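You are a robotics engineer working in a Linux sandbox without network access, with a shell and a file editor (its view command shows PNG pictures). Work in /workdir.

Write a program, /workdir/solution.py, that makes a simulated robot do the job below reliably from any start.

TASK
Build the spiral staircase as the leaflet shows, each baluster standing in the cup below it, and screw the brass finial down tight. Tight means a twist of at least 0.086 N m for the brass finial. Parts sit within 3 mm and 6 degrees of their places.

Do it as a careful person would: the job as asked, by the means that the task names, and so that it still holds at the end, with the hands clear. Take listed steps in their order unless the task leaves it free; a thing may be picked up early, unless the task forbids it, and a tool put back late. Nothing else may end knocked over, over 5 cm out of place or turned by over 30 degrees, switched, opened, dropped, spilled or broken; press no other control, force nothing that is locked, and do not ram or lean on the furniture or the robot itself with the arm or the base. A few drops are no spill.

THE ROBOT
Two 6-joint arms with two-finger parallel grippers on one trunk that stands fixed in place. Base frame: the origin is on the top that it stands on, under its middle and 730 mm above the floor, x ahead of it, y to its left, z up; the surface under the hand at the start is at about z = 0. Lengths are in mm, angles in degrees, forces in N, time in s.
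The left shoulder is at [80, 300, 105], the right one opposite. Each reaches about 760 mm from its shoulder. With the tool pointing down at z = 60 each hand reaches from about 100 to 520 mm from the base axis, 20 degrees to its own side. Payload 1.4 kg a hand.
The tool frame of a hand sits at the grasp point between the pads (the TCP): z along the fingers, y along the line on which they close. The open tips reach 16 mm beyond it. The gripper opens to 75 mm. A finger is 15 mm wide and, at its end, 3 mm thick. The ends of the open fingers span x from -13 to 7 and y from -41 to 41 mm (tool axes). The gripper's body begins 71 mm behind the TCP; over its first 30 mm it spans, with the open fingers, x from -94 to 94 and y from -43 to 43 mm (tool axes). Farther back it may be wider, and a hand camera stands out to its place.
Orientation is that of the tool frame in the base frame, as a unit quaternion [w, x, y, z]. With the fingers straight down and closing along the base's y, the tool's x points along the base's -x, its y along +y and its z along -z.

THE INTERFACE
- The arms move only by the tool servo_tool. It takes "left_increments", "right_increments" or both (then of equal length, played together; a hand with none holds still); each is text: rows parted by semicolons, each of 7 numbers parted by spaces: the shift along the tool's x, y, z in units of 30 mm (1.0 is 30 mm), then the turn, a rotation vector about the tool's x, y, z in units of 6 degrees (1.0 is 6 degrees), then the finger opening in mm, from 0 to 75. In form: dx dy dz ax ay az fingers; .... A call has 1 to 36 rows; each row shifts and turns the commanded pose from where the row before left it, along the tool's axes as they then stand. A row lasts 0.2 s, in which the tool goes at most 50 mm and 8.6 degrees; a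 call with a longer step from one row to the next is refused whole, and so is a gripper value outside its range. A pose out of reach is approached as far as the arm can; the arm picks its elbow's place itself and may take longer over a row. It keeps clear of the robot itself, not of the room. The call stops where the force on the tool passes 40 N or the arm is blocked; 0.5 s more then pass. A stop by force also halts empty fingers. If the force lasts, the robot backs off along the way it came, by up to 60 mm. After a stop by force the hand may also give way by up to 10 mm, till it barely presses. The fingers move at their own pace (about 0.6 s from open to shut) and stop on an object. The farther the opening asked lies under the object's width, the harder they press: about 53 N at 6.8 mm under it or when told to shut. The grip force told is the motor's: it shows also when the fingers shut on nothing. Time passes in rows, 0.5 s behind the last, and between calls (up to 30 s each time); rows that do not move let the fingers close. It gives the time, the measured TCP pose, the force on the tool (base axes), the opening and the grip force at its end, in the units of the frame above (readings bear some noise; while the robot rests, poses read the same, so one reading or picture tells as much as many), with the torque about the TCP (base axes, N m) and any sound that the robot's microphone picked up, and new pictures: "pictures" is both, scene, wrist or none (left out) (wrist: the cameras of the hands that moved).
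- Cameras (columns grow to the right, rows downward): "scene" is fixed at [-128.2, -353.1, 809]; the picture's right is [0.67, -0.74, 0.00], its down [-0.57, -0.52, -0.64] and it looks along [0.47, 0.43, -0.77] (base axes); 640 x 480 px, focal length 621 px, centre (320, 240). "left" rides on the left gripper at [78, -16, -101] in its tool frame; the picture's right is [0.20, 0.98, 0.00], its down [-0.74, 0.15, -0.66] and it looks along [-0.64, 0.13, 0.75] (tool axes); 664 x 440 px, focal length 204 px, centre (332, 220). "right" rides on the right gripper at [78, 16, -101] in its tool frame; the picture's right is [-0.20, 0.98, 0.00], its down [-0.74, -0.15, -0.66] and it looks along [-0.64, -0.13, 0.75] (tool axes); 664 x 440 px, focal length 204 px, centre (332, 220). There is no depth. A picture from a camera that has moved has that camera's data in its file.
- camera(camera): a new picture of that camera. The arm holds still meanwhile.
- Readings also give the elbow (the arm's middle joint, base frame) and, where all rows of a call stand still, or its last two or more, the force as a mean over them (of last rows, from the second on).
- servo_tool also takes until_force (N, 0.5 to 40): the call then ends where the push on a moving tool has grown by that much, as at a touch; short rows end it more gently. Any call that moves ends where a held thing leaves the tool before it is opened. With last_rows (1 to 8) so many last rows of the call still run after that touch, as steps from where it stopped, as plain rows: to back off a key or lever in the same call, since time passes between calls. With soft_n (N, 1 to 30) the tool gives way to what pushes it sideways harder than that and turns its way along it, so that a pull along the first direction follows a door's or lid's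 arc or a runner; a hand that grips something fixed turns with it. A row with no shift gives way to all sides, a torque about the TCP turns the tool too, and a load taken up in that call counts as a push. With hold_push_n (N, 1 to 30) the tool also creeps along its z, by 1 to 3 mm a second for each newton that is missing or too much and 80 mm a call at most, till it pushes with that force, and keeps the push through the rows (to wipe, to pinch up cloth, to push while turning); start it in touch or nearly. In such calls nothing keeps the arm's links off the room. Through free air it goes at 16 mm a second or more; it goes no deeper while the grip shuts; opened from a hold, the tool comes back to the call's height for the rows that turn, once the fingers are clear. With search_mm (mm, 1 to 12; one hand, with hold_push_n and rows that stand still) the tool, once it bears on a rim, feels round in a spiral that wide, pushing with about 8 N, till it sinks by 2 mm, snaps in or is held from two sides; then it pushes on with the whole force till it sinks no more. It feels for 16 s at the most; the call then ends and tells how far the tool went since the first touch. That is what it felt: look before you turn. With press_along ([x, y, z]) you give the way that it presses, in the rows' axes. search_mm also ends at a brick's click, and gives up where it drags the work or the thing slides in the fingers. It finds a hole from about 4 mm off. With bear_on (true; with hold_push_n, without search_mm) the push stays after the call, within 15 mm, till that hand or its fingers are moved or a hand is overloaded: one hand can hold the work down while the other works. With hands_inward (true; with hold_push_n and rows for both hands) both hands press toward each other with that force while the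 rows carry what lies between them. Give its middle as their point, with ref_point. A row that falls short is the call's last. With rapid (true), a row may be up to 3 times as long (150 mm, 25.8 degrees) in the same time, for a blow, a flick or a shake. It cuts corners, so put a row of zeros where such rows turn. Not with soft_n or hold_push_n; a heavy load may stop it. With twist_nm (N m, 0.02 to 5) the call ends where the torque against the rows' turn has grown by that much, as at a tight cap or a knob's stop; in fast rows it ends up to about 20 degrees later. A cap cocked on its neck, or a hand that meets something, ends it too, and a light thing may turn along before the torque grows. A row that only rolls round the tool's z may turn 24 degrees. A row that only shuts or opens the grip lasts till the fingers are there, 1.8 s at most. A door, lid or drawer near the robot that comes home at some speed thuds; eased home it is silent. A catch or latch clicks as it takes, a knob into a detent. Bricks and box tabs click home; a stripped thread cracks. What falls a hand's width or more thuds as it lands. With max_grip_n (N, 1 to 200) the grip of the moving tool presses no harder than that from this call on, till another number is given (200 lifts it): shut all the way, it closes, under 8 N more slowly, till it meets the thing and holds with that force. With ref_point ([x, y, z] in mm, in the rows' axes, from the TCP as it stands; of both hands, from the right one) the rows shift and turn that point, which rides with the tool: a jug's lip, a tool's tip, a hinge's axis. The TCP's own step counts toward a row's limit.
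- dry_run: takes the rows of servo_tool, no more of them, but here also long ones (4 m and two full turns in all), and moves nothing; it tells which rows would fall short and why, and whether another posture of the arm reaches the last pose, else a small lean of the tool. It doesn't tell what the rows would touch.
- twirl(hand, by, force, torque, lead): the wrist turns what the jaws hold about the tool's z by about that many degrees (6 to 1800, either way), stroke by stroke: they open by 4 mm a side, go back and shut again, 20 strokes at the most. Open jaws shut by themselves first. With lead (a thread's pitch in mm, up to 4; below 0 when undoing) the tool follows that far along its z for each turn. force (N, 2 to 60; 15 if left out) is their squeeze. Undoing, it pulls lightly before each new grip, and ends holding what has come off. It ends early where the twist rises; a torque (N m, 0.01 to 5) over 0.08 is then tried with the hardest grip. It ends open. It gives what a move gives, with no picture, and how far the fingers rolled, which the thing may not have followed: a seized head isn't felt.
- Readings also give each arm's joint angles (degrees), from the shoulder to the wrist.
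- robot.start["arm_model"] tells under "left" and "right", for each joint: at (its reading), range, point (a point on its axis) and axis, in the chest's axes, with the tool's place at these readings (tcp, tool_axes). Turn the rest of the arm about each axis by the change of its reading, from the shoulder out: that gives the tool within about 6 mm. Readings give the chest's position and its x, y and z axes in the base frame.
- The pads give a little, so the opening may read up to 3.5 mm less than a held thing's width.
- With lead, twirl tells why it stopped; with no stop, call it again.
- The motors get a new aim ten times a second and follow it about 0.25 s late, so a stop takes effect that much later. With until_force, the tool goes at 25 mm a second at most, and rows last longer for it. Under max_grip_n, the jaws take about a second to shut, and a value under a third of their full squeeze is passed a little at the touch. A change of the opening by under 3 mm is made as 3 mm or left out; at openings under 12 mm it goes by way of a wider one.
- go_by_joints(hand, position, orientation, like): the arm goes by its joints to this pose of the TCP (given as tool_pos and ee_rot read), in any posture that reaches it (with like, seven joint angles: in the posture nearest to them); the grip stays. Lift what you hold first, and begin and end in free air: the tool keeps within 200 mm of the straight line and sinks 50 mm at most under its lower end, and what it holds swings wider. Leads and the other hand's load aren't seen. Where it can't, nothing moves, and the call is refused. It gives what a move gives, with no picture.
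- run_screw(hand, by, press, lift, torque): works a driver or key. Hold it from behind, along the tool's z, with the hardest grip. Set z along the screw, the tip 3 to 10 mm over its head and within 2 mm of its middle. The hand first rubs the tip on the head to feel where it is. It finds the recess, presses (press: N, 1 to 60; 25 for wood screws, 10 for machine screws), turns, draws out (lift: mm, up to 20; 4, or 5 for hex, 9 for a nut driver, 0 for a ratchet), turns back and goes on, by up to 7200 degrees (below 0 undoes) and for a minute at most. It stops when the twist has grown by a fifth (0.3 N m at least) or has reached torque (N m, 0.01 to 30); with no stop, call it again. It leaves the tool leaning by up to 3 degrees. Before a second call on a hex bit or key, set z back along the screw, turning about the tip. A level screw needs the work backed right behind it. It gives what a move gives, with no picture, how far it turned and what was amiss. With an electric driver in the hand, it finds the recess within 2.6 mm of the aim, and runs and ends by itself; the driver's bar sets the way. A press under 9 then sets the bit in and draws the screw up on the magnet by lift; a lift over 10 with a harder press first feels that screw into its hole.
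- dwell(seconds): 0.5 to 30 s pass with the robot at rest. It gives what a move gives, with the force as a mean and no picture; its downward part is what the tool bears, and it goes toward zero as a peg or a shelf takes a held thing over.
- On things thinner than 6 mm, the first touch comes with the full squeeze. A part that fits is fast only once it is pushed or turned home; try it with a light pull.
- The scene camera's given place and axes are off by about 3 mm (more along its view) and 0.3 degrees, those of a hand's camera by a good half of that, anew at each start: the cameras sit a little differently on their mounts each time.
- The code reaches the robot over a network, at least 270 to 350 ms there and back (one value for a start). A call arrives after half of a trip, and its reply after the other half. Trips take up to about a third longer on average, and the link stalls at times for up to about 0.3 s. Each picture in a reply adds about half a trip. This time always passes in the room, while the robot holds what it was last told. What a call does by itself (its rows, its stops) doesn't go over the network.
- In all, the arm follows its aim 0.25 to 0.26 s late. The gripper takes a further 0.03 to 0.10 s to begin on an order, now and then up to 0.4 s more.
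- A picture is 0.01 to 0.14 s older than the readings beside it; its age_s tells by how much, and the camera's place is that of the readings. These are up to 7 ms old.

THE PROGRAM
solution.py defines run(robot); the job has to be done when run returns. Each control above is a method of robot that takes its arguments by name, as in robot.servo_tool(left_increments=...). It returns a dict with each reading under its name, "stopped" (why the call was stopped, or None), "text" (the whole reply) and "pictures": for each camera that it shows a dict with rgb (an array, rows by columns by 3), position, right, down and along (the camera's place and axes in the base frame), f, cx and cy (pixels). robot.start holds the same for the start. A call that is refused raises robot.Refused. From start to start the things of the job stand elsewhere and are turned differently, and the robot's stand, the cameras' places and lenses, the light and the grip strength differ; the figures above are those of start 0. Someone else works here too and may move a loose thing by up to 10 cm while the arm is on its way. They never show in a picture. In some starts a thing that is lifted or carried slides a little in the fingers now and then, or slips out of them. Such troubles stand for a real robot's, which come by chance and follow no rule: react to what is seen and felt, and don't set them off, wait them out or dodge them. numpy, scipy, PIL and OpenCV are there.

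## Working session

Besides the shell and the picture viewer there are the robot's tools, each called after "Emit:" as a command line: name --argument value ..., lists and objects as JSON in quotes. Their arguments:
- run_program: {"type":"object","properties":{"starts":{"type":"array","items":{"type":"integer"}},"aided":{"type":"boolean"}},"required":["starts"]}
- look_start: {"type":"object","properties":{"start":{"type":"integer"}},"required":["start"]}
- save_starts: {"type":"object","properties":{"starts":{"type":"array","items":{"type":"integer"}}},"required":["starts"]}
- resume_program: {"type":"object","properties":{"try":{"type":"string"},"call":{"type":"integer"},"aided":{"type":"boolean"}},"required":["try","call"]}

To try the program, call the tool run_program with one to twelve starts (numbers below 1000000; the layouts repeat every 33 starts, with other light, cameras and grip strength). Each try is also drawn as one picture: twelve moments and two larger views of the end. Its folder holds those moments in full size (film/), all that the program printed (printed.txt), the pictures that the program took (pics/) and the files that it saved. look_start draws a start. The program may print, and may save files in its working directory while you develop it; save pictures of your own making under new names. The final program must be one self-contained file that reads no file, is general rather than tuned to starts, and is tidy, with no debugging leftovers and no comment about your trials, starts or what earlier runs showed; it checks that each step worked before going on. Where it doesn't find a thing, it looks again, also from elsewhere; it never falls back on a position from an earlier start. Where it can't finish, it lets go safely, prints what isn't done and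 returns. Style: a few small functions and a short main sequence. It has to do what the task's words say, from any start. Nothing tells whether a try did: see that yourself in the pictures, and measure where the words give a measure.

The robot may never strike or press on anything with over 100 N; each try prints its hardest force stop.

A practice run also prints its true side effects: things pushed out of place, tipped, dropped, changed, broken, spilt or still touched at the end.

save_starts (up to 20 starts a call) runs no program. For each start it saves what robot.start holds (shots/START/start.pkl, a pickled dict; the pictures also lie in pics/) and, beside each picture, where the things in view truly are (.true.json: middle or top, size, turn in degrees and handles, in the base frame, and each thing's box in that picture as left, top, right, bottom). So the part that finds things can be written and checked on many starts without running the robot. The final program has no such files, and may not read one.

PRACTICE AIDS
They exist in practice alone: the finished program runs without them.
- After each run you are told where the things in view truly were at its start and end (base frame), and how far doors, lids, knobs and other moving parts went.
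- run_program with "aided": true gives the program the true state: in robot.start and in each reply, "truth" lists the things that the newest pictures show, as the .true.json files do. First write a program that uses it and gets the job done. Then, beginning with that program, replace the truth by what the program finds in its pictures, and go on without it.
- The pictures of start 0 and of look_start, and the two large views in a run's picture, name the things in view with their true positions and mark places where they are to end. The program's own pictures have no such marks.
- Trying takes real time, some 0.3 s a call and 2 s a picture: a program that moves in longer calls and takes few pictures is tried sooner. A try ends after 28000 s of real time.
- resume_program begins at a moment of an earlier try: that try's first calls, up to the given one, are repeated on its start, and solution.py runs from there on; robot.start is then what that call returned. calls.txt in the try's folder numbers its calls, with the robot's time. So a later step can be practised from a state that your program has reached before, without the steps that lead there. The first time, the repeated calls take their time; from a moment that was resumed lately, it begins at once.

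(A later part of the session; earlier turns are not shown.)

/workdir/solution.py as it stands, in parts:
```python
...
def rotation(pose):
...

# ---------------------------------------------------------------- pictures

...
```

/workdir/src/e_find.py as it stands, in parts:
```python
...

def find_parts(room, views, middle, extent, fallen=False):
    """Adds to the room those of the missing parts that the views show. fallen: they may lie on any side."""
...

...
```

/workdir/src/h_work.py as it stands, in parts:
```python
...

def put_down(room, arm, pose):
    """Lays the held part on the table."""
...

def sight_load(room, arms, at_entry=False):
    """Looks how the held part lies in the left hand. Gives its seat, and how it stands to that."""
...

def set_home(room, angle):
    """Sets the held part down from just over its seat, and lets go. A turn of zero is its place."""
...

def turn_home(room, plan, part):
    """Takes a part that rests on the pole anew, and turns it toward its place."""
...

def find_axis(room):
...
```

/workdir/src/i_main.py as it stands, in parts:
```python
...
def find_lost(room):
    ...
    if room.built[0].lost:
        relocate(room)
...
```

```bash
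cd /workdir && cat > src/z_dev.py <<'EOF'


# ======== development only
import pickle,time,traceback,base64,builtins
np.set_printoptions(precision=1,suppress=True,linewidth=200)
LOG=[]; TXT=open('log.txt','w'); KINDS=dict(tread=TREAD,landing=LANDING,sleeve=SLEEVE,newel=NEWEL,finial=FINIAL,base=BASE); NAME={v:k for k,v in KINDS.items()}
class Rec:
    def __init__(s,r): s.r=r; s.start=r.start; s.Refused=r.Refused; s.n=0; s.last=r.start; s.truth=[]
    def __getattr__(s,k):
        def f(**kw):
            out=getattr(s.r,k)(**kw); s.n+=1; s.last=out
            if out.get('truth'): t=out['truth']; s.truth=[x for x in (t['things'] if isinstance(t,dict) else t) if any(w in x['name'] for w in KINDS)]
            odd={x:out[x] for x in out if not x.startswith(('left_','right_','chest','time','text','stopped','pictures','truth')) or 'reach' in x}
            if out.get('stopped') or odd: say('  !!',k,out.get('stopped'),odd)
            return out
        return f
def say(*a): builtins.print('%4d %5.0f'%(REC.n,REC.last.get('time_s',0)),*a,file=TXT,flush=True)
def print(*a): say(*a); OUT.append(' '.join(map(str,a)))
OUT=[]
def gname(g):
    h=g.held; return '~'*(h is not g)+'%s%.0f/%.0f'%('h' if h.width==17.7 else 'e' if h.width==28.4 else 'b' if h.cost else '',bearing(h.pose[:3,1])-90,np.degrees(np.arctan2(-h.pose[2,0],-h.pose[2,2])))
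def brief(x):
    if isinstance(x,Part): return '%s@%s'%(NAME[x.kind],x.pose[:3,3].round())
    if isinstance(x,Grip): return gname(x)
    if isinstance(x,(Arm,Kind)): return x.name
    if isinstance(x,np.ndarray): return str(x[:3,3]) if x.shape==(4,4) else str(x) if x.size<7 else '..'
    if isinstance(x,(tuple,list)): return '('+' '.join(map(brief,x))+')' if len(x)<5 else '..'
    if isinstance(x,(float,np.floating)): return '%.1f'%x
    return '' if isinstance(x,(Room,Plan,View)) else str(x)
def spy(name,before=True,after=None):
    f=globals()[name]
    def g(*a,**k):
        if before: say(name,*map(brief,a))
        r=f(*a,**k)
        if after: after(r,*a)
        return r
    globals()[name]=g
_look=Arm.look
def look(arm):
    v=_look(arm); v.n=(REC.n,arm.name); LOG.append(dict(tag='view',n=v.n,pose=v.pose,hand=v.hand[0][1],op=v.opening,q=v.joints,truth=REC.truth)); return v
Arm.look=look
_settle=Arm.settle
def settle(arm,*a,**k):
    _settle(arm,*a,**k); LOG.append(dict(tag='rest',n=REC.n,arm=arm.name,aim=arm.aim,sent=arm.sent,q=arm.reading(),lag=(arm.pose()-arm.goal())[:3,3],load=bool(arm.load)))
Arm.settle=settle
SHARES=[]
def traced(r,view,solids,pose,doubt,reach=0,others=()):
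    if hasattr(view,'n'):
        k=next((n for n,x in KINDS.items() if x.solids is solids),'rod'); SHARES.append('%s%s%.2f'%(view.n[1][0].upper(),k[0],r[1]))
        LOG.append(dict(tag='trace',n=view.n,kind=k,prior=pose,fit=r[0],share=r[1],vpose=view.pose,hand=view.hand[0][1],op=view.opening,len=-solids[0].corners[:,2].min()))
spy('trace',False,traced)
def shares(): s=' '.join(SHARES[-4:]); SHARES.clear(); return s
def lag(arm): return 'lag%s'%(arm.pose()-arm.goal())[:3,3]
def inhand(arm): d=arm.hold.pose@arm.load.pose; return 'hand%s%s w%.1f'%(d[:3,3],rotation(d),arm.width())
def true(kind,near):
    T=[t for t in REC.truth if NAME[kind] in t['name']]
    if not T: return ''
    t=min(T,key=lambda t:norm(np.array(t['centre'])-near)); return 'T%s y%d t%d'%(np.array(t['centre']).astype(int),t['yaw'],t['tilt'])
CEN={TREAD:(29.5,6.4,36.5),LANDING:(29.5,21,36.5),SLEEVE:(0,0,28),NEWEL:(0,0,34),FINIAL:(0,0,17),BASE:(0,0,95)}
def versus(kind,pose): c=place(pose,CEN[kind]); return '%s %s y%.0f %s'%(NAME[kind],c,bearing(pose[:3,0]),true(kind,c))
for _n in ('put_down','restage','thread','lower','set_home','turn_home','search','relocate','tighten','steady','study'): spy(_n)
spy('take',True,lambda r,room,arm,*a:say('   took',inhand(arm),shares()))
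spy('refit',False,lambda r,room,arm,part,reach:say('   refit',versus(part.kind,part.pose),lag(arm),shares()))
spy('sight_load',False,lambda r,room,*a:say('   sight',(inv(r[0])@room.left.pose()@room.left.load.pose)[:3,3],'a%.1f'%r[1][2],inhand(room.left),lag(room.left),shares(),'base',room.base[:2,3],true(BASE,0)))
spy('accept',False,lambda r,room,part,seat:say('   accept',part not in room.loose,(inv(seat)@part.pose)[:3,3],rotation(inv(seat)@part.pose),versus(part.kind,part.pose),shares()))
spy('find_axis',False,lambda r,room:say('   axis gap %.1f'%r,versus(FINIAL,room.built[-1].pose),true(BASE,0),shares()))
spy('stroke',False,lambda r,arm,poses:say('   stroke',len(poses),r,lag(arm)))
spy('watch',False,lambda r,room,point:say('   watch',len(r),(room.right.pose()@room.right.mount)[:3,3]-point,(room.left.pose()@room.left.mount)[:3,3]-point))
spy('find_parts',False,lambda r,room,*a:say('   found; missing',[k.name for k in set(ORDER) if room.missing(k)>0]))
def surveyed(r,room):
    say('walls',[np.round(w[0][3]) for w in room.walls],np.round(room.walls[1][1][3]),'base',room.base[:3,3],'%.0f'%bearing(room.base[:3,0]))
    for a in room.arms: say(a.name,a.bias,a.stand[:3,3],rotation(a.stand))
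    REC.truth=list({tuple(t['centre']):t for e in LOG if e['tag']=='view' for t in e['truth']}.values())
    for p in room.parts: say('   ',versus(p.kind,p.pose))
spy('survey',False,surveyed)
def freeze(room):
    part=lambda p:p and (NAME[p.kind],p.pose.copy(),p.lost)
    arms=[{**{k:v for k,v in a.__dict__.items() if k not in('robot','reply','load','hold')},'load':part(a.load),'hold':a.load and a.load.kind.grips.index(a.hold)} for a in room.arms]
    return pickle.dumps(dict(arms=arms,loose=[part(p) for p in room.loose],built=[part(p) for p in room.built],walls=room.walls,mast=room.mast,n=REC.n))
def thaw(robot,blob):
    S=pickle.loads(blob); part=lambda p:p and Part(KINDS[p[0]],p[1],p[2]); room=Room.__new__(Room); room.robot=robot; room.dice=np.random.default_rng(0); arms=[]
    for d in S['arms']:
        a=Arm.__new__(Arm); a.__dict__.update(d); a.robot=robot; a.reply=robot.start; a.load=part(d['load']); a.hold=a.load and a.load.kind.grips[d['hold']]; arms.append(a)
    room.left,room.right=room.arms=tuple(arms); room.loose=[part(p) for p in S['loose']]; room.built=[part(p) for p in S['built']]; room.walls=S['walls']; room.mast=S['mast']; robot.n=S['n']; return room
_attempt=attempt
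class Enough(Exception): pass
LIMIT=99; TROUBLES=99
def attempt(room,step,*a):
    LOG.append(dict(tag='state',n=REC.n,blob=freeze(room))); say('STEP',len(room.built),*map(brief,a),'cpu %.0f'%time.process_time()); ROOM[:]=[room]
    if len(room.built)>LIMIT or sum(o.startswith('Trouble') for o in OUT)>=TROUBLES: raise Enough
    return _attempt(room,step,*a)
_run=run; ROOM=[]; STATE=None
def run(robot):
    global REC
    t0=time.time(); REC=Rec(robot)
    try:
        if STATE: build(thaw(REC,base64.b64decode(STATE)))
        else: _run(REC)
    except Enough: pass
    except Exception: say(traceback.format_exc()); OUT.append(traceback.format_exc()[-150:])
    builtins.print('built',len(ROOM[0].built)-1 if ROOM else None,'real',round(time.time()-t0),'troubles',sum(o.startswith('Trouble') for o in OUT),OUT[-1:]); pickle.dump(LOG,open('log.pkl','wb'))
EOF
cat > mk.sh <<'EOF'
#!/bin/sh
# ./mk.sh final | ./mk.sh 'LIMIT=3;TROUBLES=2' [RUN CALL]
cd /workdir
if [ "$1" = final ]; then cat src/[a-y]_*.py > solution.py; else cat src/[a-z]_*.py > solution.py; echo "$1" >> solution.py; fi
if [ -n "$2" ]; then python - "$2" "$3" >> solution.py <<'PY'
import pickle,glob,sys,base64
e=[e for e in pickle.load(open(glob.glob('/workdir/runs/%s*'%sys.argv[1])[0]+'/log.pkl','rb')) if e['tag']=='state' and e['n']==int(sys.argv[2])][0]
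print('STATE=%r'%base64.b64encode(e['blob']))
PY
fi
python -m py_compile solution.py && wc -l solution.py
EOF
./mk.sh 'LIMIT=3;TROUBLES=3'
cat > tmp/fake.py <<'EOF'
# smoke test of the survey's motions with an ideal robot and frozen pictures
import os,sys; os.chdir('/workdir/tmp'); exec(open('/workdir/solution.py').read())
class Fake:
    class Refused(Exception): pass
    def __init__(s,n): s.start=pickle.load(open(f'/workdir/shots/{n}/start.pkl','rb')); s.r=dict(s.start); s.P={}
    def setp(s,h,P):
        side=1 if h=='left' else -1; s.P[h]=P; q=inverse(side,P); s.r=dict(s.r); s.r[h+'_joint angles']=list(np.insert(q,2,0))
    def go_by_joints(s,hand,position,orientation): s.setp(hand,from_reading(position,orientation)); return s.r
    def servo_tool(s,**k):
        for h in ('left','right'):
            if h+'_increments' in k:
                P=s.P[h]
                for row in k[h+'_increments'].split(';'):
                    v=np.array(row.split(),float); assert norm(v[:3])*30<=50 and norm(v[3:6])*6<=8.6,v; P=P@shift(*v[:3]*30)@turn(*v[3:6]*6)
                s.setp(h,P); s.r[h+'_opening']=v[6]
        s.r['stopped']=None; return s.r
    def camera(s,camera): return s.r
    def dwell(s,seconds): return s.r
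run(Fake(int(sys.argv[1]))); builtins.print(open('log.txt').read())
EOF
time python tmp/fake.py 0 2>&1 | tail -40
```

```text
1738 solution.py
  68     0   !! servo_tool None {'arm_model': {'left': {'at': [0.52, 25.32, 0.0, 75.61, 79.68, 89.32, 0.91], 'range': [[-148.0, 173.0], [-88.0, 118.0], [0.0, 0.0], [2.0, 175.0], [-88.0, 88.0], [2.0, 178.0], [-118.0, 118.0]], 'point': [[60.0, 300.0, -40.9], [80.0, 299.8, 0.0], [80.0, 299.8, 0.0], [192.9, 298.8, 238.7], [444.8, 296.5, 251.1], [483.5, 296.2, 176.7], [443.7, 296.1, 141.8]], 'axis': [[0.0, 0.0, -1.0], [0.009, 1.0, 0.0], [0.0, 0.0, 0.0], [0.009, 1.0, 0.0], [0.009, 1.0, 0.0], [0.9999, -0.009, -0.0106], [0.0107, 0.0118, 0.9999]], 'slides': [False, False, False, False, False, False, False], 'tcp': [398.3, 294.3, 11.3], 'tool_axes': [[-0.9999, -0.0069, 0.0108], [-0.007, 0.9999, -0.0117], [-0.0107, -0.0118, -0.9999]]}, 'right': {'at': [0.47, 25.96, 0.0, 73.48, 81.75, 89.29, 0.75], 'range': [[-148.0, 173.0], [-88.0, 118.0], [0.0, 0.0], [2.0, 175.0], [-88.0, 88.0], [2.0, 178.0], [-118.0, 118.0]], 'point': [[60.0, -300.0, -40.9], [80.0, -299.8, 0.0], [80.0, -299.8, 0.0], [195.5, -298.9, 237.4], [447.1, -296.8, 256.4], [485.0, -296.5, 181.6], [444.8, -296.4, 147.2]], 'axis': [[0.0, 0.0, 1.0], [-0.0082, 1.0, 0.0], [0.0, 0.0, 0.0], [-0.0082, 1.0, 0.0], [-0.0082, 1.0, 0.0], [-0.9998, -0.0082, 0.0207], [-0.0208, 0.0122, -0.9997]], 'slides': [False, False, False, False, False, False, False], 'tcp': [398.1, -294.6, 17.1], 'tool_axes': [[-0.9998, 0.0048, 0.0209], [0.0051, 0.9999, 0.0121], [-0.0208, 0.0122, -0.9997]]}}}
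  69     0   !! camera None {'arm_model': {'left': {'at': [0.52, 25.32, 0.0, 75.61, 79.68, 89.32, 0.91], 'range': [[-148.0, 173.0], [-88.0, 118.0], [0.0, 0.0], [2.0, 175.0], [-88.0, 88.0], [2.0, 178.0], [-118.0, 118.0]], 'point': [[60.0, 300.0, -40.9], [80.0, 299.8, 0.0], [80.0, 299.8, 0.0], [192.9, 298.8, 238.7], [444.8, 296.5, 251.1], [483.5, 296.2, 176.7], [443.7, 296.1, 141.8]], 'axis': [[0.0, 0.0, -1.0], [0.009, 1.0, 0.0], [0.0, 0.0, 0.0], [0.009, 1.0, 0.0], [0.009, 1.0, 0.0], [0.9999, -0.009, -0.0106], [0.0107, 0.0118, 0.9999]], 'slides': [False, False, False, False, False, False, False], 'tcp': [398.3, 294.3, 11.3], 'tool_axes': [[-0.9999, -0.0069, 0.0108], [-0.007, 0.9999, -0.0117], [-0.0107, -0.0118, -0.9999]]}, 'right': {'at': [0.47, 25.96, 0.0, 73.48, 81.75, 89.29, 0.75], 'range': [[-148.0, 173.0], [-88.0, 118.0], [0.0, 0.0], [2.0, 175.0], [-88.0, 88.0], [2.0, 178.0], [-118.0, 118.0]], 'point': [[60.0, -300.0, -40.9], [80.0, -299.8, 0.0], [80.0, -299.8, 0.0], [195.5, -298.9, 237.4], [447.1, -296.8, 256.4], [485.0, -296.5, 181.6], [444.8, -296.4, 147.2]], 'axis': [[0.0, 0.0, 1.0], [-0.0082, 1.0, 0.0], [0.0, 0.0, 0.0], [-0.0082, 1.0, 0.0], [-0.0082, 1.0, 0.0], [-0.9998, -0.0082, 0.0207], [-0.0208, 0.0122, -0.9997]], 'slides': [False, False, False, False, False, False, False], 'tcp': [398.1, -294.6, 17.1], 'tool_axes': [[-0.9998, 0.0048, 0.0209], [0.0051, 0.9999, 0.0121], [-0.0208, 0.0122, -0.9997]]}}}
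  70     0   !! go_by_joints None {'arm_model': {'left': {'at': [0.52, 25.32, 0.0, 75.61, 79.68, 89.32, 0.91], 'range': [[-148.0, 173.0], [-88.0, 118.0], [0.0, 0.0], [2.0, 175.0], [-88.0, 88.0], [2.0, 178.0], [-118.0, 118.0]], 'point': [[60.0, 300.0, -40.9], [80.0, 299.8, 0.0], [80.0, 299.8, 0.0], [192.9, 298.8, 238.7], [444.8, 296.5, 251.1], [483.5, 296.2, 176.7], [443.7, 296.1, 141.8]], 'axis': [[0.0, 0.0, -1.0], [0.009, 1.0, 0.0], [0.0, 0.0, 0.0], [0.009, 1.0, 0.0], [0.009, 1.0, 0.0], [0.9999, -0.009, -0.0106], [0.0107, 0.0118, 0.9999]], 'slides': [False, False, False, False, False, False, False], 'tcp': [398.3, 294.3, 11.3], 'tool_axes': [[-0.9999, -0.0069, 0.0108], [-0.007, 0.9999, -0.0117], [-0.0107, -0.0118, -0.9999]]}, 'right': {'at': [0.47, 25.96, 0.0, 73.48, 81.75, 89.29, 0.75], 'range': [[-148.0, 173.0], [-88.0, 118.0], [0.0, 0.0], [2.0, 175.0], [-88.0, 88.0], [2.0, 178.0], [-118.0, 118.0]], 'point': [[60.0, -300.0, -40.9], [80.0, -299.8, 0.0], [80.0, -299.8, 0.0], [195.5, -298.9, 237.4], [447.1, -296.8, 256.4], [485.0, -296.5, 181.6], [444.8, -296.4, 147.2]], 'axis': [[0.0, 0.0, 1.0], [-0.0082, 1.0, 0.0], [0.0, 0.0, 0.0], [-0.0082, 1.0, 0.0], [-0.0082, 1.0, 0.0], [-0.9998, -0.0082, 0.0207], [-0.0208, 0.0122, -0.9997]], 'slides': [False, False, False, False, False, False, False], 'tcp': [398.1, -294.6, 17.1], 'tool_axes': [[-0.9998, 0.0048, 0.0209], [0.0051, 0.9999, 0.0121], [-0.0208, 0.0122, -0.9997]]}}}
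  71     0   !! servo_tool None {'arm_model': {'left': {'at': [0.52, 25.32, 0.0, 75.61, 79.68, 89.32, 0.91], 'range': [[-148.0, 173.0], [-88.0, 118.0], [0.0, 0.0], [2.0, 175.0], [-88.0, 88.0], [2.0, 178.0], [-118.0, 118.0]], 'point': [[60.0, 300.0, -40.9], [80.0, 299.8, 0.0], [80.0, 299.8, 0.0], [192.9, 298.8, 238.7], [444.8, 296.5, 251.1], [483.5, 296.2, 176.7], [443.7, 296.1, 141.8]], 'axis': [[0.0, 0.0, -1.0], [0.009, 1.0, 0.0], [0.0, 0.0, 0.0], [0.009, 1.0, 0.0], [0.009, 1.0, 0.0], [0.9999, -0.009, -0.0106], [0.0107, 0.0118, 0.9999]], 'slides': [False, False, False, False, False, False, False], 'tcp': [398.3, 294.3, 11.3], 'tool_axes': [[-0.9999, -0.0069, 0.0108], [-0.007, 0.9999, -0.0117], [-0.0107, -0.0118, -0.9999]]}, 'right': {'at': [0.47, 25.96, 0.0, 73.48, 81.75, 89.29, 0.75], 'range': [[-148.0, 173.0], [-88.0, 118.0], [0.0, 0.0], [2.0, 175.0], [-88.0, 88.0], [2.0, 178.0], [-118.0, 118.0]], 'point': [[60.0, -300.0, -40.9], [80.0, -299.8, 0.0], [80.0, -299.8, 0.0], [195.5, -298.9, 237.4], [447.1, -296.8, 256.4], [485.0, -296.5, 181.6], [444.8, -296.4, 147.2]], 'axis': [[0.0, 0.0, 1.0], [-0.0082, 1.0, 0.0], [0.0, 0.0, 0.0], [-0.0082, 1.0, 0.0], [-0.0082, 1.0, 0.0], [-0.9998, -0.0082, 0.0207], [-0.0208, 0.0122, -0.9997]], 'slides': [False, False, False, False, False, False, False], 'tcp': [398.1, -294.6, 17.1], 'tool_axes': [[-0.9998, 0.0048, 0.0209], [0.0051, 0.9999, 0.0121], [-0.0208, 0.0122, -0.9997]]}}}
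  72     0   !! camera None {'arm_model': {'left': {'at': [0.52, 25.32, 0.0, 75.61, 79.68, 89.32, 0.91], 'range': [[-148.0, 173.0], [-88.0, 118.0], [0.0, 0.0], [2.0, 175.0], [-88.0, 88.0], [2.0, 178.0], [-118.0, 118.0]], 'point': [[60.0, 300.0, -40.9], [80.0, 299.8, 0.0], [80.0, 299.8, 0.0], [192.9, 298.8, 238.7], [444.8, 296.5, 251.1], [483.5, 296.2, 176.7], [443.7, 296.1, 141.8]], 'axis': [[0.0, 0.0, -1.0], [0.009, 1.0, 0.0], [0.0, 0.0, 0.0], [0.009, 1.0, 0.0], [0.009, 1.0, 0.0], [0.9999, -0.009, -0.0106], [0.0107, 0.0118, 0.9999]], 'slides': [False, False, False, False, False, False, False], 'tcp': [398.3, 294.3, 11.3], 'tool_axes': [[-0.9999, -0.0069, 0.0108], [-0.007, 0.9999, -0.0117], [-0.0107, -0.0118, -0.9999]]}, 'right': {'at': [0.47, 25.96, 0.0, 73.48, 81.75, 89.29, 0.75], 'range': [[-148.0, 173.0], [-88.0, 118.0], [0.0, 0.0], [2.0, 175.0], [-88.0, 88.0], [2.0, 178.0], [-118.0, 118.0]], 'point': [[60.0, -300.0, -40.9], [80.0, -299.8, 0.0], [80.0, -299.8, 0.0], [195.5, -298.9, 237.4], [447.1, -296.8, 256.4], [485.0, -296.5, 181.6], [444.8, -296.4, 147.2]], 'axis': [[0.0, 0.0, 1.0], [-0.0082, 1.0, 0.0], [0.0, 0.0, 0.0], [-0.0082, 1.0, 0.0], [-0.0082, 1.0, 0.0], [-0.9998, -0.0082, 0.0207], [-0.0208, 0.0122, -0.9997]], 'slides': [False, False, False, False, False, False, False], 'tcp': [398.1, -294.6, 17.1], 'tool_axes': [[-0.9998, 0.0048, 0.0209], [0.0051, 0.9999, 0.0121], [-0.0208, 0.0122, -0.9997]]}}}
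  73     0   !! go_by_joints None {'arm_model': {'left': {'at': [0.52, 25.32, 0.0, 75.61, 79.68, 89.32, 0.91], 'range': [[-148.0, 173.0], [-88.0, 118.0], [0.0, 0.0], [2.0, 175.0], [-88.0, 88.0], [2.0, 178.0], [-118.0, 118.0]], 'point': [[60.0, 300.0, -40.9], [80.0, 299.8, 0.0], [80.0, 299.8, 0.0], [192.9, 298.8, 238.7], [444.8, 296.5, 251.1], [483.5, 296.2, 176.7], [443.7, 296.1, 141.8]], 'axis': [[0.0, 0.0, -1.0], [0.009, 1.0, 0.0], [0.0, 0.0, 0.0], [0.009, 1.0, 0.0], [0.009, 1.0, 0.0], [0.9999, -0.009, -0.0106], [0.0107, 0.0118, 0.9999]], 'slides': [False, False, False, False, False, False, False], 'tcp': [398.3, 294.3, 11.3], 'tool_axes': [[-0.9999, -0.0069, 0.0108], [-0.007, 0.9999, -0.0117], [-0.0107, -0.0118, -0.9999]]}, 'right': {'at': [0.47, 25.96, 0.0, 73.48, 81.75, 89.29, 0.75], 'range': [[-148.0, 173.0], [-88.0, 118.0], [0.0, 0.0], [2.0, 175.0], [-88.0, 88.0], [2.0, 178.0], [-118.0, 118.0]], 'point': [[60.0, -300.0, -40.9], [80.0, -299.8, 0.0], [80.0, -299.8, 0.0], [195.5, -298.9, 237.4], [447.1, -296.8, 256.4], [485.0, -296.5, 181.6], [444.8, -296.4, 147.2]], 'axis': [[0.0, 0.0, 1.0], [-0.0082, 1.0, 0.0], [0.0, 0.0, 0.0], [-0.0082, 1.0, 0.0], [-0.0082, 1.0, 0.0], [-0.9998, -0.0082, 0.0207], [-0.0208, 0.0122, -0.9997]], 'slides': [False, False, False, False, False, False, False], 'tcp': [398.1, -294.6, 17.1], 'tool_axes': [[-0.9998, 0.0048, 0.0209], [0.0051, 0.9999, 0.0121], [-0.0208, 0.0122, -0.9997]]}}}
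  74     0   !! servo_tool None {'arm_model': {'left': {'at': [0.52, 25.32, 0.0, 75.61, 79.68, 89.32, 0.91], 'range': [[-148.0, 173.0], [-88.0, 118.0], [0.0, 0.0], [2.0, 175.0], [-88.0, 88.0], [2.0, 178.0], [-118.0, 118.0]], 'point': [[60.0, 300.0, -40.9], [80.0, 299.8, 0.0], [80.0, 299.8, 0.0], [192.9, 298.8, 238.7], [444.8, 296.5, 251.1], [483.5, 296.2, 176.7], [443.7, 296.1, 141.8]], 'axis': [[0.0, 0.0, -1.0], [0.009, 1.0, 0.0], [0.0, 0.0, 0.0], [0.009, 1.0, 0.0], [0.009, 1.0, 0.0], [0.9999, -0.009, -0.0106], [0.0107, 0.0118, 0.9999]], 'slides': [False, False, False, False, False, False, False], 'tcp': [398.3, 294.3, 11.3], 'tool_axes': [[-0.9999, -0.0069, 0.0108], [-0.007, 0.9999, -0.0117], [-0.0107, -0.0118, -0.9999]]}, 'right': {'at': [0.47, 25.96, 0.0, 73.48, 81.75, 89.29, 0.75], 'range': [[-148.0, 173.0], [-88.0, 118.0], [0.0, 0.0], [2.0, 175.0], [-88.0, 88.0], [2.0, 178.0], [-118.0, 118.0]], 'point': [[60.0, -300.0, -40.9], [80.0, -299.8, 0.0], [80.0, -299.8, 0.0], [195.5, -298.9, 237.4], [447.1, -296.8, 256.4], [485.0, -296.5, 181.6], [444.8, -296.4, 147.2]], 'axis': [[0.0, 0.0, 1.0], [-0.0082, 1.0, 0.0], [0.0, 0.0, 0.0], [-0.0082, 1.0, 0.0], [-0.0082, 1.0, 0.0], [-0.9998, -0.0082, 0.0207], [-0.0208, 0.0122, -0.9997]], 'slides': [False, False, False, False, False, False, False], 'tcp': [398.1, -294.6, 17.1], 'tool_axes': [[-0.9998, 0.0048, 0.0209], [0.0051, 0.9999, 0.0121], [-0.0208, 0.0122, -0.9997]]}}}
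  75     0   !! camera None {'arm_model': {'left': {'at': [0.52, 25.32, 0.0, 75.61, 79.68, 89.32, 0.91], 'range': [[-148.0, 173.0], [-88.0, 118.0], [0.0, 0.0], [2.0, 175.0], [-88.0, 88.0], [2.0, 178.0], [-118.0, 118.0]], 'point': [[60.0, 300.0, -40.9], [80.0, 299.8, 0.0], [80.0, 299.8, 0.0], [192.9, 298.8, 238.7], [444.8, 296.5, 251.1], [483.5, 296.2, 176.7], [443.7, 296.1, 141.8]], 'axis': [[0.0, 0.0, -1.0], [0.009, 1.0, 0.0], [0.0, 0.0, 0.0], [0.009, 1.0, 0.0], [0.009, 1.0, 0.0], [0.9999, -0.009, -0.0106], [0.0107, 0.0118, 0.9999]], 'slides': [False, False, False, False, False, False, False], 'tcp': [398.3, 294.3, 11.3], 'tool_axes': [[-0.9999, -0.0069, 0.0108], [-0.007, 0.9999, -0.0117], [-0.0107, -0.0118, -0.9999]]}, 'right': {'at': [0.47, 25.96, 0.0, 73.48, 81.75, 89.29, 0.75], 'range': [[-148.0, 173.0], [-88.0, 118.0], [0.0, 0.0], [2.0, 175.0], [-88.0, 88.0], [2.0, 178.0], [-118.0, 118.0]], 'point': [[60.0, -300.0, -40.9], [80.0, -299.8, 0.0], [80.0, -299.8, 0.0], [195.5, -298.9, 237.4], [447.1, -296.8, 256.4], [485.0, -296.5, 181.6], [444.8, -296.4, 147.2]], 'axis': [[0.0, 0.0, 1.0], [-0.0082, 1.0, 0.0], [0.0, 0.0, 0.0], [-0.0082, 1.0, 0.0], [-0.0082, 1.0, 0.0], [-0.9998, -0.0082, 0.0207], [-0.0208, 0.0122, -0.9997]], 'slides': [False, False, False, False, False, False, False], 'tcp': [398.1, -294.6, 17.1], 'tool_axes': [[-0.9998, 0.0048, 0.0209], [0.0051, 0.9999, 0.0121], [-0.0208, 0.0122, -0.9997]]}}}
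  76     0   !! go_by_joints None {'arm_model': {'left': {'at': [0.52, 25.32, 0.0, 75.61, 79.68, 89.32, 0.91], 'range': [[-148.0, 173.0], [-88.0, 118.0], [0.0, 0.0], [2.0, 175.0], [-88.0, 88.0], [2.0, 178.0], [-118.0, 118.0]], 'point': [[60.0, 300.0, -40.9], [80.0, 299.8, 0.0], [80.0, 299.8, 0.0], [192.9, 298.8, 238.7], [444.8, 296.5, 251.1], [483.5, 296.2, 176.7], [443.7, 296.1, 141.8]], 'axis': [[0.0, 0.0, -1.0], [0.009, 1.0, 0.0], [0.0, 0.0, 0.0], [0.009, 1.0, 0.0], [0.009, 1.0, 0.0], [0.9999, -0.009, -0.0106], [0.0107, 0.0118, 0.9999]], 'slides': [False, False, False, False, False, False, False], 'tcp': [398.3, 294.3, 11.3], 'tool_axes': [[-0.9999, -0.0069, 0.0108], [-0.007, 0.9999, -0.0117], [-0.0107, -0.0118, -0.9999]]}, 'right': {'at': [0.47, 25.96, 0.0, 73.48, 81.75, 89.29, 0.75], 'range': [[-148.0, 173.0], [-88.0, 118.0], [0.0, 0.0], [2.0, 175.0], [-88.0, 88.0], [2.0, 178.0], [-118.0, 118.0]], 'point': [[60.0, -300.0, -40.9], [80.0, -299.8, 0.0], [80.0, -299.8, 0.0], [195.5, -298.9, 237.4], [447.1, -296.8, 256.4], [485.0, -296.5, 181.6], [444.8, -296.4, 147.2]], 'axis': [[0.0, 0.0, 1.0], [-0.0082, 1.0, 0.0], [0.0, 0.0, 0.0], [-0.0082, 1.0, 0.0], [-0.0082, 1.0, 0.0], [-0.9998, -0.0082, 0.0207], [-0.0208, 0.0122, -0.9997]], 'slides': [False, False, False, False, False, False, False], 'tcp': [398.1, -294.6, 17.1], 'tool_axes': [[-0.9998, 0.0048, 0.0209], [0.0051, 0.9999, 0.0121], [-0.0208, 0.0122, -0.9997]]}}}
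  77     0   !! servo_tool None {'arm_model': {'left': {'at': [0.52, 25.32, 0.0, 75.61, 79.68, 89.32, 0.91], 'range': [[-148.0, 173.0], [-88.0, 118.0], [0.0, 0.0], [2.0, 175.0], [-88.0, 88.0], [2.0, 178.0], [-118.0, 118.0]], 'point': [[60.0, 300.0, -40.9], [80.0, 299.8, 0.0], [80.0, 299.8, 0.0], [192.9, 298.8, 238.7], [444.8, 296.5, 251.1], [483.5, 296.2, 176.7], [443.7, 296.1, 141.8]], 'axis': [[0.0, 0.0, -1.0], [0.009, 1.0, 0.0], [0.0, 0.0, 0.0], [0.009, 1.0, 0.0], [0.009, 1.0, 0.0], [0.9999, -0.009, -0.0106], [0.0107, 0.0118, 0.9999]], 'slides': [False, False, False, False, False, False, False], 'tcp': [398.3, 294.3, 11.3], 'tool_axes': [[-0.9999, -0.0069, 0.0108], [-0.007, 0.9999, -0.0117], [-0.0107, -0.0118, -0.9999]]}, 'right': {'at': [0.47, 25.96, 0.0, 73.48, 81.75, 89.29, 0.75], 'range': [[-148.0, 173.0], [-88.0, 118.0], [0.0, 0.0], [2.0, 175.0], [-88.0, 88.0], [2.0, 178.0], [-118.0, 118.0]], 'point': [[60.0, -300.0, -40.9], [80.0, -299.8, 0.0], [80.0, -299.8, 0.0], [195.5, -298.9, 237.4], [447.1, -296.8, 256.4], [485.0, -296.5, 181.6], [444.8, -296.4, 147.2]], 'axis': [[0.0, 0.0, 1.0], [-0.0082, 1.0, 0.0], [0.0, 0.0, 0.0], [-0.0082, 1.0, 0.0], [-0.0082, 1.0, 0.0], [-0.9998, -0.0082, 0.0207], [-0.0208, 0.0122, -0.9997]], 'slides': [False, False, False, False, False, False, False], 'tcp': [398.1, -294.6, 17.1], 'tool_axes': [[-0.9998, 0.0048, 0.0209], [0.0051, 0.9999, 0.0121], [-0.0208, 0.0122, -0.9997]]}}}
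  78     0   !! camera None {'arm_model': {'left': {'at': [0.52, 25.32, 0.0, 75.61, 79.68, 89.32, 0.91], 'range': [[-148.0, 173.0], [-88.0, 118.0], [0.0, 0.0], [2.0, 175.0], [-88.0, 88.0], [2.0, 178.0], [-118.0, 118.0]], 'point': [[60.0, 300.0, -40.9], [80.0, 299.8, 0.0], [80.0, 299.8, 0.0], [192.9, 298.8, 238.7], [444.8, 296.5, 251.1], [483.5, 296.2, 176.7], [443.7, 296.1, 141.8]], 'axis': [[0.0, 0.0, -1.0], [0.009, 1.0, 0.0], [0.0, 0.0, 0.0], [0.009, 1.0, 0.0], [0.009, 1.0, 0.0], [0.9999, -0.009, -0.0106], [0.0107, 0.0118, 0.9999]], 'slides': [False, False, False, False, False, False, False], 'tcp': [398.3, 294.3, 11.3], 'tool_axes': [[-0.9999, -0.0069, 0.0108], [-0.007, 0.9999, -0.0117], [-0.0107, -0.0118, -0.9999]]}, 'right': {'at': [0.47, 25.96, 0.0, 73.48, 81.75, 89.29, 0.75], 'range': [[-148.0, 173.0], [-88.0, 118.0], [0.0, 0.0], [2.0, 175.0], [-88.0, 88.0], [2.0, 178.0], [-118.0, 118.0]], 'point': [[60.0, -300.0, -40.9], [80.0, -299.8, 0.0], [80.0, -299.8, 0.0], [195.5, -298.9, 237.4], [447.1, -296.8, 256.4], [485.0, -296.5, 181.6], [444.8, -296.4, 147.2]], 'axis': [[0.0, 0.0, 1.0], [-0.0082, 1.0, 0.0], [0.0, 0.0, 0.0], [-0.0082, 1.0, 0.0], [-0.0082, 1.0, 0.0], [-0.9998, -0.0082, 0.0207], [-0.0208, 0.0122, -0.9997]], 'slides': [False, False, False, False, False, False, False], 'tcp': [398.1, -294.6, 17.1], 'tool_axes': [[-0.9998, 0.0048, 0.0209], [0.0051, 0.9999, 0.0121], [-0.0208, 0.0122, -0.9997]]}}}
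< truncated lines 13-30 >
... 238.7], [444.8, 296.5, 251.1], [483.5, 296.2, 176.7], [443.7, 296.1, 141.8]], 'axis': [[0.0, 0.0, -1.0], [0.009, 1.0, 0.0], [0.0, 0.0, 0.0], [0.009, 1.0, 0.0], [0.009, 1.0, 0.0], [0.9999, -0.009, -0.0106], [0.0107, 0.0118, 0.9999]], 'slides': [False, False, False, False, False, False, False], 'tcp': [398.3, 294.3, 11.3], 'tool_axes': [[-0.9999, -0.0069, 0.0108], [-0.007, 0.9999, -0.0117], [-0.0107, -0.0118, -0.9999]]}, 'right': {'at': [0.47, 25.96, 0.0, 73.48, 81.75, 89.29, 0.75], 'range': [[-148.0, 173.0], [-88.0, 118.0], [0.0, 0.0], [2.0, 175.0], [-88.0, 88.0], [2.0, 178.0], [-118.0, 118.0]], 'point': [[60.0, -300.0, -40.9], [80.0, -299.8, 0.0], [80.0, -299.8, 0.0], [195.5, -298.9, 237.4], [447.1, -296.8, 256.4], [485.0, -296.5, 181.6], [444.8, -296.4, 147.2]], 'axis': [[0.0, 0.0, 1.0], [-0.0082, 1.0, 0.0], [0.0, 0.0, 0.0], [-0.0082, 1.0, 0.0], [-0.0082, 1.0, 0.0], [-0.9998, -0.0082, 0.0207], [-0.0208, 0.0122, -0.9997]], 'slides': [False, False, False, False, False, False, False], 'tcp': [398.1, -294.6, 17.1], 'tool_axes': [[-0.9998, 0.0048, 0.0209], [0.0051, 0.9999, 0.0121], [-0.0208, 0.0122, -0.9997]]}}}
  97     0   !! go_by_joints None {'arm_model': {'left': {'at': [0.52, 25.32, 0.0, 75.61, 79.68, 89.32, 0.91], 'range': [[-148.0, 173.0], [-88.0, 118.0], [0.0, 0.0], [2.0, 175.0], [-88.0, 88.0], [2.0, 178.0], [-118.0, 118.0]], 'point': [[60.0, 300.0, -40.9], [80.0, 299.8, 0.0], [80.0, 299.8, 0.0], [192.9, 298.8, 238.7], [444.8, 296.5, 251.1], [483.5, 296.2, 176.7], [443.7, 296.1, 141.8]], 'axis': [[0.0, 0.0, -1.0], [0.009, 1.0, 0.0], [0.0, 0.0, 0.0], [0.009, 1.0, 0.0], [0.009, 1.0, 0.0], [0.9999, -0.009, -0.0106], [0.0107, 0.0118, 0.9999]], 'slides': [False, False, False, False, False, False, False], 'tcp': [398.3, 294.3, 11.3], 'tool_axes':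 [[-0.9999, -0.0069, 0.0108], [-0.007, 0.9999, -0.0117], [-0.0107, -0.0118, -0.9999]]}, 'right': {'at': [0.47, 25.96, 0.0, 73.48, 81.75, 89.29, 0.75], 'range': [[-148.0, 173.0], [-88.0, 118.0], [0.0, 0.0], [2.0, 175.0], [-88.0, 88.0], [2.0, 178.0], [-118.0, 118.0]], 'point': [[60.0, -300.0, -40.9], [80.0, -299.8, 0.0], [80.0, -299.8, 0.0], [195.5, -298.9, 237.4], [447.1, -296.8, 256.4], [485.0, -296.5, 181.6], [444.8, -296.4, 147.2]], 'axis': [[0.0, 0.0, 1.0], [-0.0082, 1.0, 0.0], [0.0, 0.0, 0.0], [-0.0082, 1.0, 0.0], [-0.0082, 1.0, 0.0], [-0.9998, -0.0082, 0.0207], [-0.0208, 0.0122, -0.9997]], 'slides': [False, False, False, False, False, False, False], 'tcp': [398.1, -294.6, 17.1], 'tool_axes': [[-0.9998, 0.0048, 0.0209], [0.0051, 0.9999, 0.0121], [-0.0208, 0.0122, -0.9997]]}}}
  98     0   !! servo_tool None {'arm_model': {'left': {'at': [0.52, 25.32, 0.0, 75.61, 79.68, 89.32, 0.91], 'range': [[-148.0, 173.0], [-88.0, 118.0], [0.0, 0.0], [2.0, 175.0], [-88.0, 88.0], [2.0, 178.0], [-118.0, 118.0]], 'point': [[60.0, 300.0, -40.9], [80.0, 299.8, 0.0], [80.0, 299.8, 0.0], [192.9, 298.8, 238.7], [444.8, 296.5, 251.1], [483.5, 296.2, 176.7], [443.7, 296.1, 141.8]], 'axis': [[0.0, 0.0, -1.0], [0.009, 1.0, 0.0], [0.0, 0.0, 0.0], [0.009, 1.0, 0.0], [0.009, 1.0, 0.0], [0.9999, -0.009, -0.0106], [0.0107, 0.0118, 0.9999]], 'slides': [False, False, False, False, False, False, False], 'tcp': [398.3, 294.3, 11.3], 'tool_axes': [[-0.9999, -0.0069, 0.0108], [-0.007, 0.9999, -0.0117], [-0.0107, -0.0118, -0.9999]]}, 'right': {'at': [0.47, 25.96, 0.0, 73.48, 81.75, 89.29, 0.75], 'range': [[-148.0, 173.0], [-88.0, 118.0], [0.0, 0.0], [2.0, 175.0], [-88.0, 88.0], [2.0, 178.0], [-118.0, 118.0]], 'point': [[60.0, -300.0, -40.9], [80.0, -299.8, 0.0], [80.0, -299.8, 0.0], [195.5, -298.9, 237.4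], [447.1, -296.8, 256.4], [485.0, -296.5, 181.6], [444.8, -296.4, 147.2]], 'axis': [[0.0, 0.0, 1.0], [-0.0082, 1.0, 0.0], [0.0, 0.0, 0.0], [-0.0082, 1.0, 0.0], [-0.0082, 1.0, 0.0], [-0.9998, -0.0082, 0.0207], [-0.0208, 0.0122, -0.9997]], 'slides': [False, False, False, False, False, False, False], 'tcp': [398.1, -294.6, 17.1], 'tool_axes': [[-0.9998, 0.0048, 0.0209], [0.0051, 0.9999, 0.0121], [-0.0208, 0.0122, -0.9997]]}}}
  99     0   !! camera None {'arm_model': {'left': {'at': [0.52, 25.32, 0.0, 75.61, 79.68, 89.32, 0.91], 'range': [[-148.0, 173.0], [-88.0, 118.0], [0.0, 0.0], [2.0, 175.0], [-88.0, 88.0], [2.0, 178.0], [-118.0, 118.0]], 'point': [[60.0, 300.0, -40.9], [80.0, 299.8, 0.0], [80.0, 299.8, 0.0], [192.9, 298.8, 238.7], [444.8, 296.5, 251.1], [483.5, 296.2, 176.7], [443.7, 296.1, 141.8]], 'axis': [[0.0, 0.0, -1.0], [0.009, 1.0, 0.0], [0.0, 0.0, 0.0], [0.009, 1.0, 0.0], [0.009, 1.0, 0.0], [0.9999, -0.009, -0.0106], [0.0107, 0.0118, 0.9999]], 'slides': [False, False, False, False, False, False, False], 'tcp': [398.3, 294.3, 11.3], 'tool_axes': [[-0.9999, -0.0069, 0.0108], [-0.007, 0.9999, -0.0117], [-0.0107, -0.0118, -0.9999]]}, 'right': {'at': [0.47, 25.96, 0.0, 73.48, 81.75, 89.29, 0.75], 'range': [[-148.0, 173.0], [-88.0, 118.0], [0.0, 0.0], [2.0, 175.0], [-88.0, 88.0], [2.0, 178.0], [-118.0, 118.0]], 'point': [[60.0, -300.0, -40.9], [80.0, -299.8, 0.0], [80.0, -299.8, 0.0], [195.5, -298.9, 237.4], [447.1, -296.8, 256.4], [485.0, -296.5, 181.6], [444.8, -296.4, 147.2]], 'axis': [[0.0, 0.0, 1.0], [-0.0082, 1.0, 0.0], [0.0, 0.0, 0.0], [-0.0082, 1.0, 0.0], [-0.0082, 1.0, 0.0], [-0.9998, -0.0082, 0.0207], [-0.0208, 0.0122, -0.9997]], 'slides': [False, False, False, False, False, False, False], 'tcp': [398.1, -294.6, 17.1], 'tool_axes': [[-0.9998, 0.0048, 0.0209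], [0.0051, 0.9999, 0.0121], [-0.0208, 0.0122, -0.9997]]}}}
 100     0   !! go_by_joints None {'arm_model': {'left': {'at': [0.52, 25.32, 0.0, 75.61, 79.68, 89.32, 0.91], 'range': [[-148.0, 173.0], [-88.0, 118.0], [0.0, 0.0], [2.0, 175.0], [-88.0, 88.0], [2.0, 178.0], [-118.0, 118.0]], 'point': [[60.0, 300.0, -40.9], [80.0, 299.8, 0.0], [80.0, 299.8, 0.0], [192.9, 298.8, 238.7], [444.8, 296.5, 251.1], [483.5, 296.2, 176.7], [443.7, 296.1, 141.8]], 'axis': [[0.0, 0.0, -1.0], [0.009, 1.0, 0.0], [0.0, 0.0, 0.0], [0.009, 1.0, 0.0], [0.009, 1.0, 0.0], [0.9999, -0.009, -0.0106], [0.0107, 0.0118, 0.9999]], 'slides': [False, False, False, False, False, False, False], 'tcp': [398.3, 294.3, 11.3], 'tool_axes': [[-0.9999, -0.0069, 0.0108], [-0.007, 0.9999, -0.0117], [-0.0107, -0.0118, -0.9999]]}, 'right': {'at': [0.47, 25.96, 0.0, 73.48, 81.75, 89.29, 0.75], 'range': [[-148.0, 173.0], [-88.0, 118.0], [0.0, 0.0], [2.0, 175.0], [-88.0, 88.0], [2.0, 178.0], [-118.0, 118.0]], 'point': [[60.0, -300.0, -40.9], [80.0, -299.8, 0.0], [80.0, -299.8, 0.0], [195.5, -298.9, 237.4], [447.1, -296.8, 256.4], [485.0, -296.5, 181.6], [444.8, -296.4, 147.2]], 'axis': [[0.0, 0.0, 1.0], [-0.0082, 1.0, 0.0], [0.0, 0.0, 0.0], [-0.0082, 1.0, 0.0], [-0.0082, 1.0, 0.0], [-0.9998, -0.0082, 0.0207], [-0.0208, 0.0122, -0.9997]], 'slides': [False, False, False, False, False, False, False], 'tcp': [398.1, -294.6, 17.1], 'tool_axes': [[-0.9998, 0.0048, 0.0209], [0.0051, 0.9999, 0.0121], [-0.0208, 0.0122, -0.9997]]}}}
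 101     0   !! servo_tool None {'arm_model': {'left': {'at': [0.52, 25.32, 0.0, 75.61, 79.68, 89.32, 0.91], 'range': [[-148.0, 173.0], [-88.0, 118.0], [0.0, 0.0], [2.0, 175.0], [-88.0, 88.0], [2.0, 178.0], [-118.0, 118.0]], 'point': [[60.0, 300.0, -40.9], [80.0, 299.8, 0.0], [80.0, 299.8, 0.0], [192.9, 298.8, 238.7], [444.8, 296.5, 251.1], [483.5, 296.2, 176.7], [443.7, 296.1, 141.8]], 'axis': [[0.0, 0.0, -1.0], [0.009, 1.0, 0.0], [0.0, 0.0, 0.0], [0.009, 1.0, 0.0], [0.009, 1.0, 0.0], [0.9999, -0.009, -0.0106], [0.0107, 0.0118, 0.9999]], 'slides': [False, False, False, False, False, False, False], 'tcp': [398.3, 294.3, 11.3], 'tool_axes': [[-0.9999, -0.0069, 0.0108], [-0.007, 0.9999, -0.0117], [-0.0107, -0.0118, -0.9999]]}, 'right': {'at': [0.47, 25.96, 0.0, 73.48, 81.75, 89.29, 0.75], 'range': [[-148.0, 173.0], [-88.0, 118.0], [0.0, 0.0], [2.0, 175.0], [-88.0, 88.0], [2.0, 178.0], [-118.0, 118.0]], 'point': [[60.0, -300.0, -40.9], [80.0, -299.8, 0.0], [80.0, -299.8, 0.0], [195.5, -298.9, 237.4], [447.1, -296.8, 256.4], [485.0, -296.5, 181.6], [444.8, -296.4, 147.2]], 'axis': [[0.0, 0.0, 1.0], [-0.0082, 1.0, 0.0], [0.0, 0.0, 0.0], [-0.0082, 1.0, 0.0], [-0.0082, 1.0, 0.0], [-0.9998, -0.0082, 0.0207], [-0.0208, 0.0122, -0.9997]], 'slides': [False, False, False, False, False, False, False], 'tcp': [398.1, -294.6, 17.1], 'tool_axes': [[-0.9998, 0.0048, 0.0209], [0.0051, 0.9999, 0.0121], [-0.0208, 0.0122, -0.9997]]}}}
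 102     0   !! servo_tool None {'arm_model': {'left': {'at': [0.52, 25.32, 0.0, 75.61, 79.68, 89.32, 0.91], 'range': [[-148.0, 173.0], [-88.0, 118.0], [0.0, 0.0], [2.0, 175.0], [-88.0, 88.0], [2.0, 178.0], [-118.0, 118.0]], 'point': [[60.0, 300.0, -40.9], [80.0, 299.8, 0.0], [80.0, 299.8, 0.0], [192.9, 298.8, 238.7], [444.8, 296.5, 251.1], [483.5, 296.2, 176.7], [443.7, 296.1, 141.8]], 'axis': [[0.0, 0.0, -1.0], [0.009, 1.0, 0.0], [0.0, 0.0, 0.0], [0.009, 1.0, 0.0], [0.009, 1.0, 0.0], [0.9999, -0.009, -0.0106], [0.0107, 0.0118, 0.9999]], 'slides': [False, False, False, False, False, False, False], 'tcp': [398.3, 294.3, 11.3], 'tool_axes': [[-0.9999, -0.0069, 0.0108], [-0.007, 0.9999, -0.0117], [-0.0107, -0.0118, -0.9999]]}, 'right': {'at': [0.47, 25.96, 0.0, 73.48, 81.75, 89.29, 0.75], 'range': [[-148.0, 173.0], [-88.0, 118.0], [0.0, 0.0], [2.0, 175.0], [-88.0, 88.0], [2.0, 178.0], [-118.0, 118.0]], 'point': [[60.0, -300.0, -40.9], [80.0, -299.8, 0.0], [80.0, -299.8, 0.0], [195.5, -298.9, 237.4], [447.1, -296.8, 256.4], [485.0, -296.5, 181.6], [444.8, -296.4, 147.2]], 'axis': [[0.0, 0.0, 1.0], [-0.0082, 1.0, 0.0], [0.0, 0.0, 0.0], [-0.0082, 1.0, 0.0], [-0.0082, 1.0, 0.0], [-0.9998, -0.0082, 0.0207], [-0.0208, 0.0122, -0.9997]], 'slides': [False, False, False, False, False, False, False], 'tcp': [398.1, -294.6, 17.1], 'tool_axes': [[-0.9998, 0.0048, 0.0209], [0.0051, 0.9999, 0.0121], [-0.0208, 0.0122, -0.9997]]}}}
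 103     0   !! camera None {'arm_model': {'left': {'at': [0.52, 25.32, 0.0, 75.61, 79.68, 89.32, 0.91], 'range': [[-148.0, 173.0], [-88.0, 118.0], [0.0, 0.0], [2.0, 175.0], [-88.0, 88.0], [2.0, 178.0], [-118.0, 118.0]], 'point': [[60.0, 300.0, -40.9], [80.0, 299.8, 0.0], [80.0, 299.8, 0.0], [192.9, 298.8, 238.7], [444.8, 296.5, 251.1], [483.5, 296.2, 176.7], [443.7, 296.1, 141.8]], 'axis': [[0.0, 0.0, -1.0], [0.009, 1.0, 0.0], [0.0, 0.0, 0.0], [0.009, 1.0, 0.0], [0.009, 1.0, 0.0], [0.9999, -0.009, -0.0106], [0.0107, 0.0118, 0.9999]], 'slides': [False, False, False, False, False, False, False], 'tcp': [398.3, 294.3, 11.3], 'tool_axes': [[-0.9999, -0.0069, 0.0108], [-0.007, 0.9999, -0.0117], [-0.0107, -0.0118, -0.9999]]}, 'right': {'at': [0.47, 25.96, 0.0, 73.48, 81.75, 89.29, 0.75], 'range': [[-148.0, 173.0], [-88.0, 118.0], [0.0, 0.0], [2.0, 175.0], [-88.0, 88.0], [2.0, 178.0], [-118.0, 118.0]], 'point': [[60.0, -300.0, -40.9], [80.0, -299.8, 0.0], [80.0, -299.8, 0.0], [195.5, -298.9, 237.4], [447.1, -296.8, 256.4], [485.0, -296.5, 181.6], [444.8, -296.4, 147.2]], 'axis': [[0.0, 0.0, 1.0], [-0.0082, 1.0, 0.0], [0.0, 0.0, 0.0], [-0.0082, 1.0, 0.0], [-0.0082, 1.0, 0.0], [-0.9998, -0.0082, 0.0207], [-0.0208, 0.0122, -0.9997]], 'slides': [False, False, False, False, False, False, False], 'tcp': [398.1, -294.6, 17.1], 'tool_axes': [[-0.9998, 0.0048, 0.0209], [0.0051, 0.9999, 0.0121], [-0.0208, 0.0122, -0.9997]]}}}
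 104     0   !! go_by_joints None {'arm_model': {'left': {'at': [0.52, 25.32, 0.0, 75.61, 79.68, 89.32, 0.91], 'range': [[-148.0, 173.0], [-88.0, 118.0], [0.0, 0.0], [2.0, 175.0], [-88.0, 88.0], [2.0, 178.0], [-118.0, 118.0]], 'point': [[60.0, 300.0, -40.9], [80.0, 299.8, 0.0], [80.0, 299.8, 0.0], [192.9, 298.8, 238.7], [444.8, 296.5, 251.1], [483.5, 296.2, 176.7], [443.7, 296.1, 141.8]], 'axis': [[0.0, 0.0, -1.0], [0.009, 1.0, 0.0], [0.0, 0.0, 0.0], [0.009, 1.0, 0.0], [0.009, 1.0, 0.0], [0.9999, -0.009, -0.0106], [0.0107, 0.0118, 0.9999]], 'slides': [False, False, False, False, False, False, False], 'tcp': [398.3, 294.3, 11.3], 'tool_axes': [[-0.9999, -0.0069, 0.0108], [-0.007, 0.9999, -0.0117], [-0.0107, -0.0118, -0.9999]]}, 'right': {'at': [0.47, 25.96, 0.0, 73.48, 81.75, 89.29, 0.75], 'range': [[-148.0, 173.0], [-88.0, 118.0], [0.0, 0.0], [2.0, 175.0], [-88.0, 88.0], [2.0, 178.0], [-118.0, 118.0]], 'point': [[60.0, -300.0, -40.9], [80.0, -299.8, 0.0], [80.0, -299.8, 0.0], [195.5, -298.9, 237.4], [447.1, -296.8, 256.4], [485.0, -296.5, 181.6], [444.8, -296.4, 147.2]], 'axis': [[0.0, 0.0, 1.0], [-0.0082, 1.0, 0.0], [0.0, 0.0, 0.0], [-0.0082, 1.0, 0.0], [-0.0082, 1.0, 0.0], [-0.9998, -0.0082, 0.0207], [-0.0208, 0.0122, -0.9997]], 'slides': [False, False, False, False, False, False, False], 'tcp': [398.1, -294.6, 17.1], 'tool_axes': [[-0.9998, 0.0048, 0.0209], [0.0051, 0.9999, 0.0121], [-0.0208, 0.0122, -0.9997]]}}}
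 105     0   !! servo_tool None {'arm_model': {'left': {'at': [0.52, 25.32, 0.0, 75.61, 79.68, 89.32, 0.91], 'range': [[-148.0, 173.0], [-88.0, 118.0], [0.0, 0.0], [2.0, 175.0], [-88.0, 88.0], [2.0, 178.0], [-118.0, 118.0]], 'point': [[60.0, 300.0, -40.9], [80.0, 299.8, 0.0], [80.0, 299.8, 0.0], [192.9, 298.8, 238.7], [444.8, 296.5, 251.1], [483.5, 296.2, 176.7], [443.7, 296.1, 141.8]], 'axis': [[0.0, 0.0, -1.0], [0.009, 1.0, 0.0], [0.0, 0.0, 0.0], [0.009, 1.0, 0.0], [0.009, 1.0, 0.0], [0.9999, -0.009, -0.0106], [0.0107, 0.0118, 0.9999]], 'slides': [False, False, False, False, False, False, False], 'tcp': [398.3, 294.3, 11.3], 'tool_axes': [[-0.9999, -0.0069, 0.0108], [-0.007, 0.9999, -0.0117], [-0.0107, -0.0118, -0.9999]]}, 'right': {'at': [0.47, 25.96, 0.0, 73.48, 81.75, 89.29, 0.75], 'range': [[-148.0, 173.0], [-88.0, 118.0], [0.0, 0.0], [2.0, 175.0], [-88.0, 88.0], [2.0, 178.0], [-118.0, 118.0]], 'point': [[60.0, -300.0, -40.9], [80.0, -299.8, 0.0], [80.0, -299.8, 0.0], [195.5, -298.9, 237.4], [447.1, -296.8, 256.4], [485.0, -296.5, 181.6], [444.8, -296.4, 147.2]], 'axis': [[0.0, 0.0, 1.0], [-0.0082, 1.0, 0.0], [0.0, 0.0, 0.0], [-0.0082, 1.0, 0.0], [-0.0082, 1.0, 0.0], [-0.9998, -0.0082, 0.0207], [-0.0208, 0.0122, -0.9997]], 'slides': [False, False, False, False, False, False, False], 'tcp': [398.1, -294.6, 17.1], 'tool_axes': [[-0.9998, 0.0048, 0.0209], [0.0051, 0.9999, 0.0121], [-0.0208, 0.0122, -0.9997]]}}}
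 105     0 Not done: the left camera does not make out the base.

real	0m6.662s
user	0m5.656s
sys	0m0.634s
```

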